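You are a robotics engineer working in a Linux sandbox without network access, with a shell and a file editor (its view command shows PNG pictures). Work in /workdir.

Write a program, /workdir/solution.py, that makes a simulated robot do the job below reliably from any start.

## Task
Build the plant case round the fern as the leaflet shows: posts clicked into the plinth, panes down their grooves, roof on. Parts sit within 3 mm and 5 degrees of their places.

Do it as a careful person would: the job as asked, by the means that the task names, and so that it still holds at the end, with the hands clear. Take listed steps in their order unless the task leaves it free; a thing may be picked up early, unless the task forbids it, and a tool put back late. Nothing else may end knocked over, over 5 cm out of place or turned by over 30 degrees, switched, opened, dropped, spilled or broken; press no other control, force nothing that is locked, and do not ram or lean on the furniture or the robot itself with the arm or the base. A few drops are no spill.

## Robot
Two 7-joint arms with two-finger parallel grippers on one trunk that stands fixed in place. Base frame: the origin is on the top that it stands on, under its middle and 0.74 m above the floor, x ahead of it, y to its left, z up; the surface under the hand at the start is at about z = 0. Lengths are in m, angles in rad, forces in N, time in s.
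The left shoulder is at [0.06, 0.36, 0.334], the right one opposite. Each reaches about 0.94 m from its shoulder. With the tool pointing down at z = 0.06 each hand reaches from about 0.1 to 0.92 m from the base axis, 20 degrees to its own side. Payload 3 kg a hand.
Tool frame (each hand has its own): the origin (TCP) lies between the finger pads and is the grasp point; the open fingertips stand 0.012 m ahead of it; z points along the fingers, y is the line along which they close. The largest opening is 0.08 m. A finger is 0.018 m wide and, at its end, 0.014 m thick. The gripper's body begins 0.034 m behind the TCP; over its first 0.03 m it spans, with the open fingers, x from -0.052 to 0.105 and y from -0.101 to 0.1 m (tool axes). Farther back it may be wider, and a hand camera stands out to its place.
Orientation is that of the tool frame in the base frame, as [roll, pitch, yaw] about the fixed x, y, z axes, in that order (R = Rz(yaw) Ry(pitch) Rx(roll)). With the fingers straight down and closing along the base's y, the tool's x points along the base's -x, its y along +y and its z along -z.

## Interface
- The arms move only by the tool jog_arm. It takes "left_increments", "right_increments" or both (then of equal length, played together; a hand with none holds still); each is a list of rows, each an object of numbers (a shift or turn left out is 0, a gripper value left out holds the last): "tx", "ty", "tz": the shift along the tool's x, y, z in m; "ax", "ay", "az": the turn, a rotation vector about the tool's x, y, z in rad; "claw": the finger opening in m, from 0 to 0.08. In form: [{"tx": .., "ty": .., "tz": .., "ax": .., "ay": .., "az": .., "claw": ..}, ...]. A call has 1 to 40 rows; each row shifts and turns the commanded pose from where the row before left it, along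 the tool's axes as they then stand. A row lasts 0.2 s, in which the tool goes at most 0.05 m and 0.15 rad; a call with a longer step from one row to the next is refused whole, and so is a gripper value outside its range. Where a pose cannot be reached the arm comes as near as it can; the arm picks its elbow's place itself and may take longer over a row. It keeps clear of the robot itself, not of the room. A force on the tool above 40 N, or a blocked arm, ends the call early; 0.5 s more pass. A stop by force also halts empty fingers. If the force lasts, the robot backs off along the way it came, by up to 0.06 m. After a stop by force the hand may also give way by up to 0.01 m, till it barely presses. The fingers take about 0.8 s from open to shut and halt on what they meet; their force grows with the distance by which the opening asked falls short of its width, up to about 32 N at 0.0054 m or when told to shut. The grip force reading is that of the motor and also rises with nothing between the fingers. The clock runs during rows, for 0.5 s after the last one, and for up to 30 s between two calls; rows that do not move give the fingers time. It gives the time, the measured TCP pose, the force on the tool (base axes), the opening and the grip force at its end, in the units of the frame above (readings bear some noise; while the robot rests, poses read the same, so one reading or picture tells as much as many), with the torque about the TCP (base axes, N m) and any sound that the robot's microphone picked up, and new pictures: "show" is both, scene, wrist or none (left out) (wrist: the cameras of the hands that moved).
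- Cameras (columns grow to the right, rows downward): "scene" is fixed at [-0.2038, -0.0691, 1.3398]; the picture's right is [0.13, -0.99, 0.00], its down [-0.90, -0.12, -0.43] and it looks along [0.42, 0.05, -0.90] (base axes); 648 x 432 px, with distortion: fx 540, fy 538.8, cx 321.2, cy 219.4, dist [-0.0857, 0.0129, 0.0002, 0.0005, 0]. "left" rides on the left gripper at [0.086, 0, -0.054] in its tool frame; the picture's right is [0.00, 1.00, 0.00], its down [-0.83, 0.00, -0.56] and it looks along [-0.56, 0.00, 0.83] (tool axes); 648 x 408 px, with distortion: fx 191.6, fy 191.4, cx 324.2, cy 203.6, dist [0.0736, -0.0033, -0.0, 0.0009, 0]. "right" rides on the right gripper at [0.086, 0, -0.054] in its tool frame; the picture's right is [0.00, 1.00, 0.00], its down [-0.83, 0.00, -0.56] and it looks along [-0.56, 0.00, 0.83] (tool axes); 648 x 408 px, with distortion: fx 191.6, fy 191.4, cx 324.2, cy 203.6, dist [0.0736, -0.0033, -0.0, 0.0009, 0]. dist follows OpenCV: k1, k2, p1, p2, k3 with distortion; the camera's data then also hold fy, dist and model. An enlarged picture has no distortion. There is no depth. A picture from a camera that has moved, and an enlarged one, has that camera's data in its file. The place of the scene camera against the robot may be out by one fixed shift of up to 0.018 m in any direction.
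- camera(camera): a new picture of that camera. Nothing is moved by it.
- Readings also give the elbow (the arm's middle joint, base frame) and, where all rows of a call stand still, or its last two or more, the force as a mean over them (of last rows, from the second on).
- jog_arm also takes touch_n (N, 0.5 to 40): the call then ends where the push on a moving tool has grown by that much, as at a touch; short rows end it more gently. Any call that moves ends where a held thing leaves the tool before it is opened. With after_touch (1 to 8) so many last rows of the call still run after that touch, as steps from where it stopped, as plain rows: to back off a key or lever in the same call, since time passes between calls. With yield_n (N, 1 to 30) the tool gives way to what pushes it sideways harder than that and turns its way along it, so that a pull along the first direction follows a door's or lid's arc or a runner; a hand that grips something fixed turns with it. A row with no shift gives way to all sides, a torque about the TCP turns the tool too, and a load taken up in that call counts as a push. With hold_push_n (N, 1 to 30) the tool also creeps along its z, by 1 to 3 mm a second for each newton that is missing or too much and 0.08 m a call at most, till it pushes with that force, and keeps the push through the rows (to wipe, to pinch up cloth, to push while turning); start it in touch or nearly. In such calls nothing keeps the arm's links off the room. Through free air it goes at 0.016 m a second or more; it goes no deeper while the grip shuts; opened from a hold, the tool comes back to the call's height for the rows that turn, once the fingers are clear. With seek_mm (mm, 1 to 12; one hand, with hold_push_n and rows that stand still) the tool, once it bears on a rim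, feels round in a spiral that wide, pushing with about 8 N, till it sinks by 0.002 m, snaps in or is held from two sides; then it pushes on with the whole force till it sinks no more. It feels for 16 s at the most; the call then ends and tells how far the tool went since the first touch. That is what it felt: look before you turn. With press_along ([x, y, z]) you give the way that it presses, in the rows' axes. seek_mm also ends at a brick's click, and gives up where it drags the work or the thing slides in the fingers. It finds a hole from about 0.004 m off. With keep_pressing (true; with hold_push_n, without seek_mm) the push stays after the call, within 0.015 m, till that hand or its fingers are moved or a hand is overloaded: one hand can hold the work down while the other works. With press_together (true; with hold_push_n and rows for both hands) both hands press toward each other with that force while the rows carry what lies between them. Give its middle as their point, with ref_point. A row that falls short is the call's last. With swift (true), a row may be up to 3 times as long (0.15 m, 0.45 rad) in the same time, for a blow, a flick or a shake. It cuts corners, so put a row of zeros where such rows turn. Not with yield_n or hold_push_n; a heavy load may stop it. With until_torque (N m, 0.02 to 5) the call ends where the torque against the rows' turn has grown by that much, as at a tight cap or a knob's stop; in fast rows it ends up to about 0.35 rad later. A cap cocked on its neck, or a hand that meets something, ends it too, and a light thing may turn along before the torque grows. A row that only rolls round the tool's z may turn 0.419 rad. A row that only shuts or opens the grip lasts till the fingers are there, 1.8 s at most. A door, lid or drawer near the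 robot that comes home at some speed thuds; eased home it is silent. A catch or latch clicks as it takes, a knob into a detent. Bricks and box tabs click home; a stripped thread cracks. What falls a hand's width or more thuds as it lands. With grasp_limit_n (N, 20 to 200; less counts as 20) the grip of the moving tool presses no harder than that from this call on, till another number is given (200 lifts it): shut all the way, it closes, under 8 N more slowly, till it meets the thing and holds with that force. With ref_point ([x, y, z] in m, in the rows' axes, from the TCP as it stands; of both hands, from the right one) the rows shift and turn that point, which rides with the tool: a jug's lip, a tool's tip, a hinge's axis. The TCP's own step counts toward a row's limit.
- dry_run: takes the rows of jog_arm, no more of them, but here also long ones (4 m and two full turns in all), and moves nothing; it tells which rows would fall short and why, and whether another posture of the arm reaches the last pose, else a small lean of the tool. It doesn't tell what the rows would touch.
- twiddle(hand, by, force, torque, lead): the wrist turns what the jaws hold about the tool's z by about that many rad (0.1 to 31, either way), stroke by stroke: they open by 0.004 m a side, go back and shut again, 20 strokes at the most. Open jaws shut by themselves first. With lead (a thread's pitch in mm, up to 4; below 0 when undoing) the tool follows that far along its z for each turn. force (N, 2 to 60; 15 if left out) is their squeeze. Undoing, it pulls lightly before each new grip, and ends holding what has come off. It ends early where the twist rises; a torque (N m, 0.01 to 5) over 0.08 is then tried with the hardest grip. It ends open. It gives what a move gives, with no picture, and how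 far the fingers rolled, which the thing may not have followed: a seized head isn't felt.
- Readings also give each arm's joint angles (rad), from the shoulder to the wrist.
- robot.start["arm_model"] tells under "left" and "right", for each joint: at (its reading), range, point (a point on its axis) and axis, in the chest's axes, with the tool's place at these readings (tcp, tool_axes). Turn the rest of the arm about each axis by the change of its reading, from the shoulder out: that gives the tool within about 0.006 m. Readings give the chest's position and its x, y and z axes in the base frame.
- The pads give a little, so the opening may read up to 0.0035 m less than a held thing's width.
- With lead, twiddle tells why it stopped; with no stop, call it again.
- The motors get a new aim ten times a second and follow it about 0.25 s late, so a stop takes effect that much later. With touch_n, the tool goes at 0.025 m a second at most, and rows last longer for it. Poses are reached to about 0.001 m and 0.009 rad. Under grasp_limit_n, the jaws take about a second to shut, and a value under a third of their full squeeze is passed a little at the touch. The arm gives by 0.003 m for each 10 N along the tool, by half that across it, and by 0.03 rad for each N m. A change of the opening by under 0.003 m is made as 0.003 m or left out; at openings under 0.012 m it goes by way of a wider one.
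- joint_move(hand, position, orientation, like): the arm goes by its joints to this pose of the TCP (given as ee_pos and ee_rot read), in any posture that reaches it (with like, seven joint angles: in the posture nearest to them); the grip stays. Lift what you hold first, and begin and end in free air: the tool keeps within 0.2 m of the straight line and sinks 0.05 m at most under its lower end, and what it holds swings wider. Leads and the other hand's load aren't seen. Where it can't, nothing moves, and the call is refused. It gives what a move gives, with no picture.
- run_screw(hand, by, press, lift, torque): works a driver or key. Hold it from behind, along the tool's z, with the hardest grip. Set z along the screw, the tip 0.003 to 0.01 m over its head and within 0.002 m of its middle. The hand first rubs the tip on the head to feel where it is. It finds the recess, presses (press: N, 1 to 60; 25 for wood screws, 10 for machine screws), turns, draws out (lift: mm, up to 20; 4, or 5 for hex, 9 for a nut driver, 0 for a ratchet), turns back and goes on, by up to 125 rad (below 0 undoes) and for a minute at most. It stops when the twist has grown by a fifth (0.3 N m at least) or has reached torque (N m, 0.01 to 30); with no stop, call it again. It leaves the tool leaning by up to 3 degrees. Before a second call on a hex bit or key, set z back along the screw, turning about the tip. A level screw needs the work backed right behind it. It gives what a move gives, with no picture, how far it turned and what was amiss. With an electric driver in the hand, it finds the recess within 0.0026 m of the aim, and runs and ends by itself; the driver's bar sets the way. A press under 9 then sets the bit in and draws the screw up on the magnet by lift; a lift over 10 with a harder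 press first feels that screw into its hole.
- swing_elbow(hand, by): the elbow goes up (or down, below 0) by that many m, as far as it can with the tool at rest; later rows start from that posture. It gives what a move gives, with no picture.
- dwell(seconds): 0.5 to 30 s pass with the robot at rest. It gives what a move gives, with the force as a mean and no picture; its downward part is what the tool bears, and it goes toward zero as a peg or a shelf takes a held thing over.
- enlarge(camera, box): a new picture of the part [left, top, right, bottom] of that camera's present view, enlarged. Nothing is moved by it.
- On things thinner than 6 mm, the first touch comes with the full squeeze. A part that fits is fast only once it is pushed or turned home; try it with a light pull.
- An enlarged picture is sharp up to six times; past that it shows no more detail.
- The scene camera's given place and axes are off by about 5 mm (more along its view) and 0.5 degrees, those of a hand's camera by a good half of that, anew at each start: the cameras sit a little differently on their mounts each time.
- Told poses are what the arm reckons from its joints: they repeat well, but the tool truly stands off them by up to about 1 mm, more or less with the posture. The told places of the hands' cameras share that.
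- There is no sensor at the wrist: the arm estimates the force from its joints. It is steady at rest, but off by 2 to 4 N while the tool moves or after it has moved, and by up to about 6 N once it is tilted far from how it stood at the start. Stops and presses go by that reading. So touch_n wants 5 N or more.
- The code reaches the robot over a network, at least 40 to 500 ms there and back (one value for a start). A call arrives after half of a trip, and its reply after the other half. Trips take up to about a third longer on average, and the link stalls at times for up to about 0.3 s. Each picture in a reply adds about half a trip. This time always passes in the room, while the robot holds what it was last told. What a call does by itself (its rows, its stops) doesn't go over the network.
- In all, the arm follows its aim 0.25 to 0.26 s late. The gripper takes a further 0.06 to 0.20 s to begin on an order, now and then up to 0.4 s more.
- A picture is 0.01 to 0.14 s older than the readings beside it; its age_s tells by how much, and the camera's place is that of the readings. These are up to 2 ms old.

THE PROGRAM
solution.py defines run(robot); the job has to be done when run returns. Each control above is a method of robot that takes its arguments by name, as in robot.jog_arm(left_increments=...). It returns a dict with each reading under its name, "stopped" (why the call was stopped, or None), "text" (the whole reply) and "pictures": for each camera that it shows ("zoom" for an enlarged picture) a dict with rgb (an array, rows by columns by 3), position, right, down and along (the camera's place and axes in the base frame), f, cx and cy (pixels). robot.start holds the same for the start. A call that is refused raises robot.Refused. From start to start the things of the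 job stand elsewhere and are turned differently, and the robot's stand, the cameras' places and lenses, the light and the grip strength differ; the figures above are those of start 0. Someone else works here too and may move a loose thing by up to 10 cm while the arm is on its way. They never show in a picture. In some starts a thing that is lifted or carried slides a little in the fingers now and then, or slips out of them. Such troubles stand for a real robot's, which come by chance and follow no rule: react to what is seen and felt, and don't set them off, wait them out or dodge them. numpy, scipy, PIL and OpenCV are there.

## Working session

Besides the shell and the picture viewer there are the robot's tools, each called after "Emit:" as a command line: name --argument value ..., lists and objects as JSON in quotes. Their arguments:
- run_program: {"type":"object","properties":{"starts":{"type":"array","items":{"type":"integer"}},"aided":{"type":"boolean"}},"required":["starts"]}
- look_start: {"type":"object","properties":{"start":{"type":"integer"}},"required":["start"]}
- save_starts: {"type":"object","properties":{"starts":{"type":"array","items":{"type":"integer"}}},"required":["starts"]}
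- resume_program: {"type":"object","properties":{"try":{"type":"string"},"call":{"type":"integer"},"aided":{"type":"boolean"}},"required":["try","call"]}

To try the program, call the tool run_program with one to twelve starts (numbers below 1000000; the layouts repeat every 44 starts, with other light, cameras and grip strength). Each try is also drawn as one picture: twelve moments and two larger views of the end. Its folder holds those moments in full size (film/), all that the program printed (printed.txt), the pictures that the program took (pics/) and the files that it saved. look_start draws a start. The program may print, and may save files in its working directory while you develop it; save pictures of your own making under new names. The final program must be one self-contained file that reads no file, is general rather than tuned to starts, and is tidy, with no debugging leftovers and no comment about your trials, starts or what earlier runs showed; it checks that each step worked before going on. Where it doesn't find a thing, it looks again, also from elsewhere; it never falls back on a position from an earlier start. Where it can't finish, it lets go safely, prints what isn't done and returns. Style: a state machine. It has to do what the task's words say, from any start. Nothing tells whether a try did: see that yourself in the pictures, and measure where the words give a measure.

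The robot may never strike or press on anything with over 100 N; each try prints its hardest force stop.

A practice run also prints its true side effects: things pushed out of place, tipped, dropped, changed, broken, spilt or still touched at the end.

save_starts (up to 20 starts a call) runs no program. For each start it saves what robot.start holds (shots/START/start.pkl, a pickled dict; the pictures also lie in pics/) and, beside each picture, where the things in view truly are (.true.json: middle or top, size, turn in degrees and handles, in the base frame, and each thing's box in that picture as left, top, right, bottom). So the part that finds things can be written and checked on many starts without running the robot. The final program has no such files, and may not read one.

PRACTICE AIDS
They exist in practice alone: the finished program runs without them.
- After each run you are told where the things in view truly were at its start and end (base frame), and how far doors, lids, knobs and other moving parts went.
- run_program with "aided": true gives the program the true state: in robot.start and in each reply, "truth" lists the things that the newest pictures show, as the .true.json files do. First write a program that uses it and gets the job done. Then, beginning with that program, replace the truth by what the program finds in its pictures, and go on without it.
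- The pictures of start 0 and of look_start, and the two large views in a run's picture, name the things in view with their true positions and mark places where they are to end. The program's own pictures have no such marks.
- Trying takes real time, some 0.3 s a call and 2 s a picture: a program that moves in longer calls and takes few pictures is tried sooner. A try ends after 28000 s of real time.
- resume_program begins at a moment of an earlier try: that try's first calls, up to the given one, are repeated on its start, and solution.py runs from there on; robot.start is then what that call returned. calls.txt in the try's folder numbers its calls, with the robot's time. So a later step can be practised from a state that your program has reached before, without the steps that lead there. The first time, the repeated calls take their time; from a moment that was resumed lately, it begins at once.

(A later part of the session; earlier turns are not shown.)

```bash
cd /workdir && cat dev/m2_vision.py && cat tools/ed.py
```

```text
# ---------------------------------------------------------------- shapes

class Shape:
    """What a thing looks like: straight edges, round sides, and the convex solids that hide what is behind them."""

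    def __init__(self):
        self.edges, self.rounds, self.solids = np.zeros((0, 2, 3)), [], []

    def line(self, points):
        points = np.array(points, float)
        self.edges = np.vstack([self.edges, np.stack([points[:-1], points[1:]], 1)])

    def square(self, x, y, half_x, half_y, z):
        self.line([(x + a * half_x, y + b * half_y, z) for a, b in CORNERS + CORNERS[:1]])

    def circle(self, radius, z):
        angle = np.linspace(0, 2 * np.pi, 37)
        self.line(np.c_[radius * np.cos(angle), radius * np.sin(angle), np.full(37, z)])

    def box(self, x, y, half_x, half_y, bottom, top, edges=True):
        self.solids.append((np.vstack([np.eye(3), -np.eye(3)]),
                            np.array([x + half_x, y + half_y, top, half_x - x, half_y - y, -bottom])))
        if edges:
            self.square(x, y, half_x, half_y, bottom)
            self.square(x, y, half_x, half_y, top)
            for a, b in CORNERS:
                self.line([(x + a * half_x, y + b * half_y, z) for z in (bottom, top)])

    def drum(self, bottom, low_radius, top, high_radius, edges=True):
        angle = np.arange(16) * np.pi / 8
        slope = (high_radius - low_radius) / (top - bottom)
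        self.solids.append((np.vstack([np.c_[np.cos(angle), np.sin(angle), np.full(16, -slope)], EZ, -EZ]),
                            np.r_[np.full(16, 0.98 * low_radius - slope * bottom), top, -bottom]))
        if edges:
            self.circle(low_radius, bottom)
            self.circle(high_radius, top)
            self.rod(EZ * bottom, EZ * top, low_radius, high_radius)

    def rod(self, a, b, radius_a, radius_b):
        self.rounds.append((np.array(a), np.array(b), radius_a, radius_b))

    def add(self, other, pose, edges=True):
        """Takes in another shape at a pose; without its edges it only hides."""
        for normals, offsets in other.solids:
            normals = normals @ pose[:3, :3].T
            self.solids.append((normals, offsets + normals @ pose[:3, 3]))
        if edges:
            self.edges = np.vstack([self.edges, carry(pose, other.edges)])

    def outline(self, eye):
        """All edges, with the outlines that the round sides have from there."""
        edges = [self.edges]
        for a, b, radius_a, radius_b in self.rounds:
            axis = unit(b - a)
            height = (eye - a) @ axis
            out = eye - a - height * axis
            cosine = (radius_a + (radius_b - radius_a) * height / np.linalg.norm(b - a)) / np.linalg.norm(out)
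            for side in (-1, 1) if abs(cosine) < 0.95 else ():
                radial = cosine * unit(out) + side * np.sqrt(1 - cosine ** 2) * np.cross(axis, unit(out))
                edges.append([[a + radius_a * radial, b + radius_b * radial]])
        return np.vstack(edges)

    def hides(self, eye, points):
        hidden = np.zeros(len(points), bool)
        for normals, offsets in self.solids:
            room, rate = offsets - 0.0003 - points @ normals.T, (eye - points) @ normals.T + 1e-12
            cut = room / rate
            hidden |= np.where(rate < 0, cut, 0).max(1) < np.where(rate > 0, cut, 1).min(1)
        return hidden


CORNERS = [(1, 1), (-1, 1), (-1, -1), (1, -1)]
PLINTH_HALF, PLINTH_TOP, RING_TOP = (0.0966, 0.0766), 0.022, 0.0296
SOCKET = np.array([0.08, 0.06])
POST_HEIGHT, PEG_HEIGHT, PANE_HEIGHT = 0.150, 0.015, 0.131
ROOF_HALF = (0.0937, 0.0737)


def plinth_shape():
    shape = Shape()
    shape.box(0, 0, *PLINTH_HALF, 0, PLINTH_TOP - 0.0002)
    for corner in CORNERS:
        shape.square(*SOCKET * corner, 0.0062, 0.0062, PLINTH_TOP)
    for radius in (0.0254, 0.0292):
        shape.circle(radius, RING_TOP)
    return shape


def fern_shape():
    shape = Shape()
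    shape.drum(0, 0.0238, 0.0367, 0.0261, edges=False)
    shape.circle(0.0238, 0)
    shape.rod(EZ * 0, EZ * 0.0367, 0.0238, 0.0261)
    shape.drum(0.0367, 0.0274, 0.0502, 0.0275)
    shape.circle(0.0244, 0.0502)
    shape.drum(0.058, 0.018, 0.098, 0.018, edges=False)
    return shape


def post_shape():
    """Four bars round a core, on a peg; their bevels make them look a little short and thin."""
    shape = Shape()
    shape.box(0, 0, 0.0055, 0.0055, 0, PEG_HEIGHT)
    shape.box(0, 0, 0.0045, 0.0045, PEG_HEIGHT, 0.149, edges=False)
    for a, b in CORNERS:
        shape.box(0.00585 * a, 0.00585 * b, 0.00295, 0.00295, 0.0153, 0.149)
    for quarter in range(4):
        shape.line(carry(upright((0, 0, 0.149), quarter * 90 * DEG), [(0.0045, -0.0025, 0), (0.0045, 0.0025, 0)]))
    return shape


def pane_shape(half):
    shape = Shape()
    shape.box(0, 0, half - 0.0073, 0.0039, 0.1175, 0.1301)
    for side in (-1, 1):
        shape.box(side * (half - 0.0041), 0, 0.0038, 0.0017, 0, 0.1304)
    return shape


def roof_shape():
    shape = Shape()
    shape.box(0, 0, *ROOF_HALF, 0, 0.011)
    for a, b in CORNERS:
        shape.rod((0.0857 * a, 0.0657 * b, 0.0121), (0.028 * a, 0, 0.0485), 0.002, 0.002)
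    for side in (-1, 1):
        shape.line([(x, 0.0039 * side, 0.049) for x in (-0.026, 0.026)])
    shape.drum(0.056, 0.011, 0.076, 0.011, edges=False)
    return shape


def gripper_shape(opening):
    shape = Shape()
    shape.box(0, 0, 0.023, 0.11, -0.15, -0.031, edges=False)
    for side in (-1, 1):
        shape.box(0, side * (opening / 2 + 0.007), 0.0115, 0.0085, -0.04, 0.0135, edges=False)
        shape.box(0, side * (opening / 2 + 0.014), 0.013, 0.012, -0.04, -0.006, edges=False)
        shape.box(0, side * (opening / 2 + 0.017), 0.013, 0.015, -0.04, -0.018, edges=False)
    return shape


class Body:
    """A shape at a pose: in the base frame, or in the tool's if it is held. Doubt: of the shift, then of the turn."""

    def __init__(self, shape, pose, doubt=None, held=False):
        self.shape, self.pose, self.doubt, self.held = shape, pose, doubt, held
        self.support = self.seen = 0.0


# ---------------------------------------------------------------- pictures

def nudge(change, pivot=np.zeros(3)):
    """The small motion (shift, turn) about a pivot, as a pose."""
    rotation = turn(change[3:])
    return frame(change[:3] + pivot - rotation @ pivot, rotation)


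def motion_rates(levers):
    """How points at these levers move with a small shift and turn: (points, 3, 6)."""
    return np.concatenate([np.tile(np.eye(3), (len(levers), 1, 1)),
                           np.cross(np.eye(3), levers[:, None]).transpose(0, 2, 1)], 2)


def pick_pixels(image, pixels):
    pixels = np.asarray(pixels, np.float32)
    return cv2.remap(image, pixels[..., 0], pixels[..., 1], cv2.INTER_LINEAR)


class View:
    """A picture of a hand's camera, with the tool's pose and opening at that time."""

    def __init__(self, picture, arm):
        self.rgb, self.arm = picture["rgb"].astype(np.float32), arm
        self.tool, self.gripper = arm.pose, gripper_shape(arm.opening)
        axes = np.array([picture["right"], picture["down"], picture["along"]]).T
        self.told = frame(picture["position"], turn(turn_of(axes)))
        self.focal = np.array([picture["f"], picture.get("fy") or picture["f"]])
        self.centre = np.array([picture["cx"], picture["cy"]]) - 0.5
        self.lens = np.zeros(5) if picture.get("dist") is None else np.array(picture["dist"])
        self.size = np.array(self.rgb.shape[1::-1])
        smooth = cv2.GaussianBlur(self.rgb, (0, 0), 0.9)
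        slope = cv2.Scharr(smooth, -1, 1, 0) / 32 + 1j * cv2.Scharr(smooth, -1, 0, 1) / 32
        double = (slope ** 2).mean(2)
        self.grain = 0.8 + 2.5 * np.sqrt(np.median(np.abs(double)))
        self.contrast = np.dstack([double.real, double.imag]).astype(np.float32)
        self.edginess = self.contrast / (np.abs(double) + (1.5 * self.grain) ** 2)[..., None].astype(np.float32)

    @property
    def camera(self):
        return self.told @ self.arm.mount

    def pixels(self, points):
        """Where points, given in the camera's frame, show in the picture."""
        x, y = np.moveaxis(points[..., :2] / np.maximum(points[..., 2:], 1e-3), -1, 0)
        k1, k2, p1, p2, k3 = self.lens
        square = np.minimum(x * x + y * y, 6)
        gain = 1 + square * (k1 + square * (k2 + square * k3))
        return np.stack([x * gain + 2 * p1 * x * y + p2 * (square + 2 * x * x),
                         y * gain + 2 * p2 * x * y + p1 * (square + 2 * y * y)], -1) * self.focal + self.centre

    def covers(self, pixels, margin=4):
        return ((pixels > margin) & (pixels < self.size - 1 - margin)).all(-1)


# ---------------------------------------------------------------- fitting shapes to pictures

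MOUNT_UNKNOWN = np.array([0.003] * 3 + [0.006] * 3)
MOUNT_KNOWN = np.array([0.0002] * 3 + [0.001] * 3)
STANCE_DOUBT = np.array([0.0005] * 3 + [0.001] * 3)


class Trace:
    """The visible edge points of one body in one view, and how they move with the unknowns of a fit."""

    def __init__(self, fit, view, body):
        self.view, self.body = view, body
        camera, pose = fit.camera(view), fit.placed(view, body)
        local = inverse(camera) @ pose
        edges = body.shape.outline(inverse(local)[:3, 3])
        ends = carry(local, edges)
        length = np.linalg.norm(np.diff(view.pixels(ends), axis=1)[:, 0], axis=1)
        counts = np.clip(length / 5, 1, 150).astype(int)
        edge = np.repeat(np.arange(len(edges)), counts)
        share = (np.arange(len(edge)) - np.repeat(np.cumsum(counts) - counts, counts) + 0.5) / counts[edge]
        points = ends[edge, 0] + share[:, None] * (ends[edge, 1] - ends[edge, 0])
        keep = view.covers(view.pixels(points)) & (points[:, 2] > 0.02)
        for shape, place in [(view.gripper, view.tool)] + [(b.shape, fit.placed(view, b)) for b in fit.bodies + fit.others]:
            back = inverse(place) @ camera
            keep[keep] = ~shape.hides(back[:3, 3], carry(back, points[keep]))
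        points, edge = points[keep], edge[keep]
        self.pixels = view.pixels(points)
        lens = np.stack([view.pixels(points + 1e-5 * axis) - self.pixels for axis in np.eye(3)], 2) / 1e-5
        along = (lens @ unit(ends[edge, 1] - ends[edge, 0])[..., None])[..., 0]
        self.normals = unit(along[:, ::-1] * [1, -1] + 1e-9)
        self.double = np.c_[self.normals[:, 0] ** 2 - self.normals[:, 1] ** 2, 2 * self.normals.prod(1)]
        self.scale = np.linalg.norm((self.normals[:, None] @ lens)[:, 0], axis=1)
        self.sigma = np.hypot(0.4, 0.00022 * self.scale)
        shown = np.bincount(edge, minlength=len(edges))[edge]
        self.weight = np.minimum(length / counts, 5)[edge] / 30 / np.sqrt(np.maximum(1, shown / 6))
        self.rates = np.zeros((len(points), 2, fit.state.size))
        self.rates[..., :6] = -lens @ motion_rates(points)
        parent = view.tool if body.held else np.eye(4)
        moved = [(fit.slot[body], parent, fit.pivot(body))]
        for slot, axes, pivot in moved + ([] if body.held else [(fit.slot[view], parent, view.tool[:3, 3])]):
            to_camera = inverse(camera) @ axes
            levers = carry(inverse(to_camera), points) - pivot
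            self.rates[..., 6 * slot:6 * slot + 6] = lens @ to_camera[:3, :3] @ motion_rates(levers)

    def scores(self, changes, blur):
        """How well the edges lie on the picture's after each of the changes."""
        some = slice(None, None, 1 + len(self.pixels) // 250)
        image = cv2.GaussianBlur(self.view.edginess, (0, 0), float(np.clip(blur * np.median(self.scale), 0.5, 12)))
        pixels = self.pixels[some] + np.moveaxis(self.rates[some] @ changes.T, 2, 0)
        return (pick_pixels(image, pixels) * self.double[some]).sum(2) @ self.weight[some] * some.step

    def match(self, change, reach):
        """For each point: the way along its normal to the nearest edge in the picture, and how sure that is."""
        steps = np.linspace(-1, 1, 25)[None] * (reach * self.sigma[:, None] + 0.8)
        start = self.pixels + self.rates @ change
        spots = start[:, None] + steps[..., None] * self.normals[:, None]
        power = (pick_pixels(self.view.contrast, spots) * self.double[:, None]).sum(2)
        strength = np.sqrt(np.maximum(power, 0))
        before, middle, after = strength[:, :-2], strength[:, 1:-1], strength[:, 2:]
        sure = middle ** 2 / (middle ** 2 + (1.5 * self.view.grain) ** 2) * ((middle > before) & (middle >= after))
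        best = np.argmax(sure * np.sqrt(middle) * np.exp(-2.5 * np.linspace(-1, 1, 25)[1:-1] ** 2), 1)
        rows = np.arange(len(best))
        a, b, c = before[rows, best], middle[rows, best], after[rows, best]
        fine = np.clip(0.5 * (a - c) / np.minimum(a - 2 * b + c, -1e-6), -0.5, 0.5) * (steps[:, 1] - steps[:, 0])
        return steps[rows, best + 1] + fine + ((start - self.pixels) * self.normals).sum(1), sure[rows, best]


class Fit:
    """Lays bodies onto the edges in views of one hand. The camera's mount and the arm's true stance give a little."""

    def __init__(self, views, bodies, others=(), mount_doubt=MOUNT_KNOWN):
        self.views, self.bodies, self.others = views, list(bodies), list(others)
        self.slot, doubts = {}, [mount_doubt]
        for k, view in enumerate(views):
            if k == 0 or gap(view.tool, views[k - 1].tool)[0] > 0.03:
                doubts.append(STANCE_DOUBT)
            self.slot[view] = len(doubts) - 1
        for body in self.bodies:
            self.slot[body] = len(doubts)
            doubts.append(np.maximum(body.doubt, 1e-6))
        self.doubt = np.concatenate(doubts)
        self.state = np.zeros(len(self.doubt))
        self.random = np.random.default_rng(0)

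    def part(self, key):
        return self.state.reshape(-1, 6)[self.slot[key]] if key in self.slot else np.zeros(6)

    @property
    def mount_change(self):
        return nudge(self.state[:6])

    def camera(self, view):
        return view.camera @ self.mount_change

    def pivot(self, body):
        middle = np.zeros(3) if body.held else carry(body.pose, body.shape.edges.mean((0, 1)))
        return middle + self.part(body)[:3]

    def own(self, body):
        return nudge(self.part(body), self.pivot(body) - self.part(body)[:3]) @ body.pose

    def placed(self, view, body):
        """The body's pose in the base frame, as the arm reckons it in this view."""
        return (view.tool if body.held else nudge(self.part(view), view.tool[:3, 3])) @ self.own(body)

    def traces(self):
        traces = [Trace(self, view, body) for view in self.views for body in self.bodies]
        return [trace for trace in traces if len(trace.pixels) > 3]

    def search(self, traces):
        """The change of the unknowns, within their doubts, that lays these traces best onto edges."""
        spread = np.median(np.concatenate([np.linalg.norm(t.rates * self.doubt, axis=(1, 2)) / t.scale for t in traces]))
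        best = np.zeros((1, len(self.doubt)))
        for width, keep in ((1.2, 24), (0.3, 8), (0.1, 1)):
            draws = self.random.normal(size=(2400 // len(best), len(best), len(self.doubt))) * width
            draws[0] = 0
            draws = (best + draws).reshape(-1, len(self.doubt))
            score = sum(trace.scores(draws * self.doubt, spread * width / 7) for trace in traces)
            best = draws[np.argsort(-score * np.exp(-0.002 * (draws ** 2).sum(1)))[:keep]]
        return best[0] * self.doubt

    def solve(self, traces, matches, change):
        """Robust least squares for the change of the unknowns."""
        rates = np.vstack([(t.normals[:, None] @ t.rates)[:, 0] / t.sigma[:, None] for t in traces]) * self.doubt
        wanted = np.concatenate([way / t.sigma for t, (way, _) in zip(traces, matches)])
        weight = np.concatenate([t.weight * sure for t, (_, sure) in zip(traces, matches)])
        miss = np.zeros(len(wanted)) if change is None else wanted
        for _ in range(6):
            weighted = rates.T * (weight / (1 + miss ** 2 / 2))
            normal = weighted @ rates + np.eye(len(self.doubt))
            step = np.linalg.solve(normal, weighted @ wanted - self.state / self.doubt)
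            miss = wanted - rates @ step
        self.state += step * self.doubt

    def run(self):
        """Moves the bodies to where the last view shows them, and notes how much of their edges was found."""
        traces = self.traces()
        if traces:
            groups = {}
            for trace in traces:
                groups.setdefault((trace.body, self.slot[trace.view]), []).append(trace)
            changes = {key: self.search(group) for key, group in groups.items()}
            self.solve(traces, [t.match(changes[t.body, self.slot[t.view]], 4) for t in traces], None)
        still = np.zeros(len(self.state))
        for reach in (5, 3.5, 3):
            traces = self.traces()
            if traces:
                self.solve(traces, [trace.match(still, reach) for trace in traces], still)
        traces = self.traces()
        poses = [self.own(body) if body.held else self.placed(self.views[-1], body) for body in self.bodies]
        for body, pose in zip(self.bodies, poses):
            found = body.seen = 0.0
            for trace in traces:
                if trace.body is body:
                    way, sure = trace.match(still, 3)
                    found += trace.weight @ (sure * np.exp(-(way / trace.sigma) ** 2 / 4))
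                    body.seen += trace.weight.sum()
            body.pose, body.support = pose, found / max(body.seen, 1.0)
        self.last = traces
        return self

def sub(p,a,b,new):
    s=open(p).read(); i=s.index(a); j=s.index(b,i) if b else len(s); open(p,'w').write(s[:i]+new+s[j:])
def rep(p,a,b):
    s=open(p).read(); assert a in s,a; open(p,'w').write(s.replace(a,b))
H='/workdir/dev/m0_head.py'; M='/workdir/dev/m1_motion.py'; V='/workdir/dev/m2_vision.py'; F='/workdir/dev/m2b_find.py'; J='/workdir/dev/m4_job.py'; P='/workdir/dev/m3_parts.py'; R='/workdir/dev/rec.py'
```

```bash
cd /workdir && cat tools/lg.py && ls runs | tail -30
```

```text
#!/usr/bin/env python3
# lg.py RUN [from] [to] [-a]: condensed log (notes only unless -a)
import sys,re
a=[x for x in sys.argv[1:] if x[0]!='-']; run=a[0]; lo=int(a[1]) if len(a)>1 else 0; hi=int(a[2]) if len(a)>2 else 10**9
n=0
for l in open('/workdir/runs/%s/log.txt'%run):
    m=re.match(r'(\d+) ',l)
    if m: n=int(m.group(1))
    if not lo<=n<=hi: continue
    if 'found' in l and '-f' not in sys.argv: continue
    if m and '-a' not in sys.argv and not re.search('HEARD|stopped|REFUSED|left the',l): continue
    l=re.sub(r'\s+',' ',l).replace('[ ','[').replace(' ]',']').replace('the force on the tool changed by as much as was asked','touch')
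    print(('' if m else '%d'%n)+l[:230])
017_start16
017_start37
017_start41
018_start1
019_start41
020_start0
020_start1
020_start16
020_start20
020_start24
020_start28
020_start33
020_start37
020_start4
020_start41
021_start37
022_start37
023_start24
024_start0
024_start1
024_start2
024_start20
024_start24
024_start28
024_start3
024_start4
024_start41
024_start43
024_start6
024_start7
```

```bash
cd /workdir && python3 tools/lg.py 024_start3 55 82 | cut -c1-230
```

```text
55 # check <case [302.6 -61.2 -0.4] rot [-0.01 0.03 127.07] sup 0.59/50> <fern [303.4 -61.1 21.6] rot [-0.06 0.15 37.29] sup 0.72/60> [0.7 -0.4 0.] rot [-0.03 0.16 -0.] 
55 truth slate plinth [0.302, -0.061, 0.015] yaw -53.0 tilt 0 mine-true [0.6 -0.2 -0.4] yaw 127.1 tilt 0.0 
55 truth potted button fern [0.302, -0.061, 0.073] yaw 111.0 tilt 0 mine-true [1.4 0. -0.9] yaw 37.3 tilt 0.2 
55 # plan post right 0.7385 [0. 0. 126.] rot [180. 0. 180.] 
59 # sight <post [248.4 137.7 12.2] rot [0.07 0.19 91.99] sup 0.60/0> 
59 truth corner post [0.248, 0.14, 0.087] yaw -88.0 tilt 0 mine-true [0.5 -2.1 0.2] yaw 92.0 tilt 0.2 
65 # both <case [301.6 -62.3 -0.3] rot [-0.01 0.02 127.02] sup 0.39/16> <post held [-1. -1. 145.6] rot [179.9 -0.13 179.87] sup 0.46/13> 
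65 truth slate plinth [0.302, -0.061, 0.015] yaw -53.0 tilt 0 mine-true [-0.4 -1.3 -0.3] yaw 127.0 tilt 0.0 
65 truth corner post [0.304, 0.04, 0.232] yaw -143.0 tilt 0 mine-true [-0.2 -1.1 0.5] yaw 37.4 tilt 0.2 
68 # both <case [301.7 -62.1 -0.2] rot [0.01 0.04 127.14] sup 0.55/31> <post held [-0.9 -0.6 146.] rot [-180. -0.36 -179.97] sup 0.58/38> 
68 truth slate plinth [0.302, -0.061, 0.015] yaw -53.0 tilt 0 mine-true [-0.3 -1.1 -0.2] yaw 127.1 tilt 0.0 
68 truth corner post [0.301, 0.039, 0.102] yaw -143.0 tilt 0 mine-true [0.4 -1.4 0.4] yaw 37.2 tilt 0.1 
69 # hover <post held [-0.9 -0.6 146.] rot [-180. -0.36 -179.97] sup 0.58/38> [-0.1682 0.1814 0.3385] 
69 truth corner post [0.301, 0.039, 0.101] yaw -143.0 tilt 0 mine-true [0.2 -1. 0.1] yaw 37.2 tilt 0.1 
70 # entered 0.0105 
71 lower jog right t 148.2 [0.2998, 0.0375, 0.1548] [3.14, 0.003, -2.492] F [1.7, -0.3, 1.9] o 0.0175 {'touch_n': 7, 'e': '0.1 0.4 5.9'} stopped in row 5 (right hand): touch 
72 lower jog right t 149.8 [0.3003, 0.0378, 0.1548] [3.14, 0.0, -2.492] F [0.7, -0.2, 1.2] o 0.0175 {'touch_n': 7, 'e': '0.6 0.7 6.0'} stopped in row 4 (right hand): touch 
72 # lowered 0.0020 
73 click jog right t 151.7 [0.2995, 0.0384, 0.1534] [3.14, 0.002, -2.49] F [-1.4, 1.4, -0.1] o 0.0175 {'touch_n': 18, 'e': '-0.2 1.3 14.6'} stopped in row 6 (right hand): touch HEARD snap 
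77 # check <case [301.7 -62.1 0.2] rot [0.01 -0.05 127.1] sup 0.55/30> <post [301.1 37.8 7.4] rot [-0.08 0.24 37.18] sup 0.64/51> [-0.3 0.1 0.2] rot [-0.13 0.23 0.08] 
77 truth slate plinth [0.301, -0.061, 0.015] yaw -53.0 tilt 0 mine-true [0.7 -1.1 0.2] yaw 127.1 tilt 0.1 
77 truth corner post [0.301, 0.039, 0.082] yaw -143.0 tilt 0 mine-true [0.3 -0.9 0.4] yaw 37.2 tilt 0.3 
77 # plan post right 0.6908 [0. 0. 126.] rot [180. 0. 180.] 
80 # sight <post [246.7 207.6 11.9] rot [-0.03 0.37 91.5] sup 0.57/0> 
80 truth corner post [0.246, 0.21, 0.087] yaw -88.0 tilt 0 mine-true [0.6 -2. -0.1] yaw 91.5 tilt 0.4 
```

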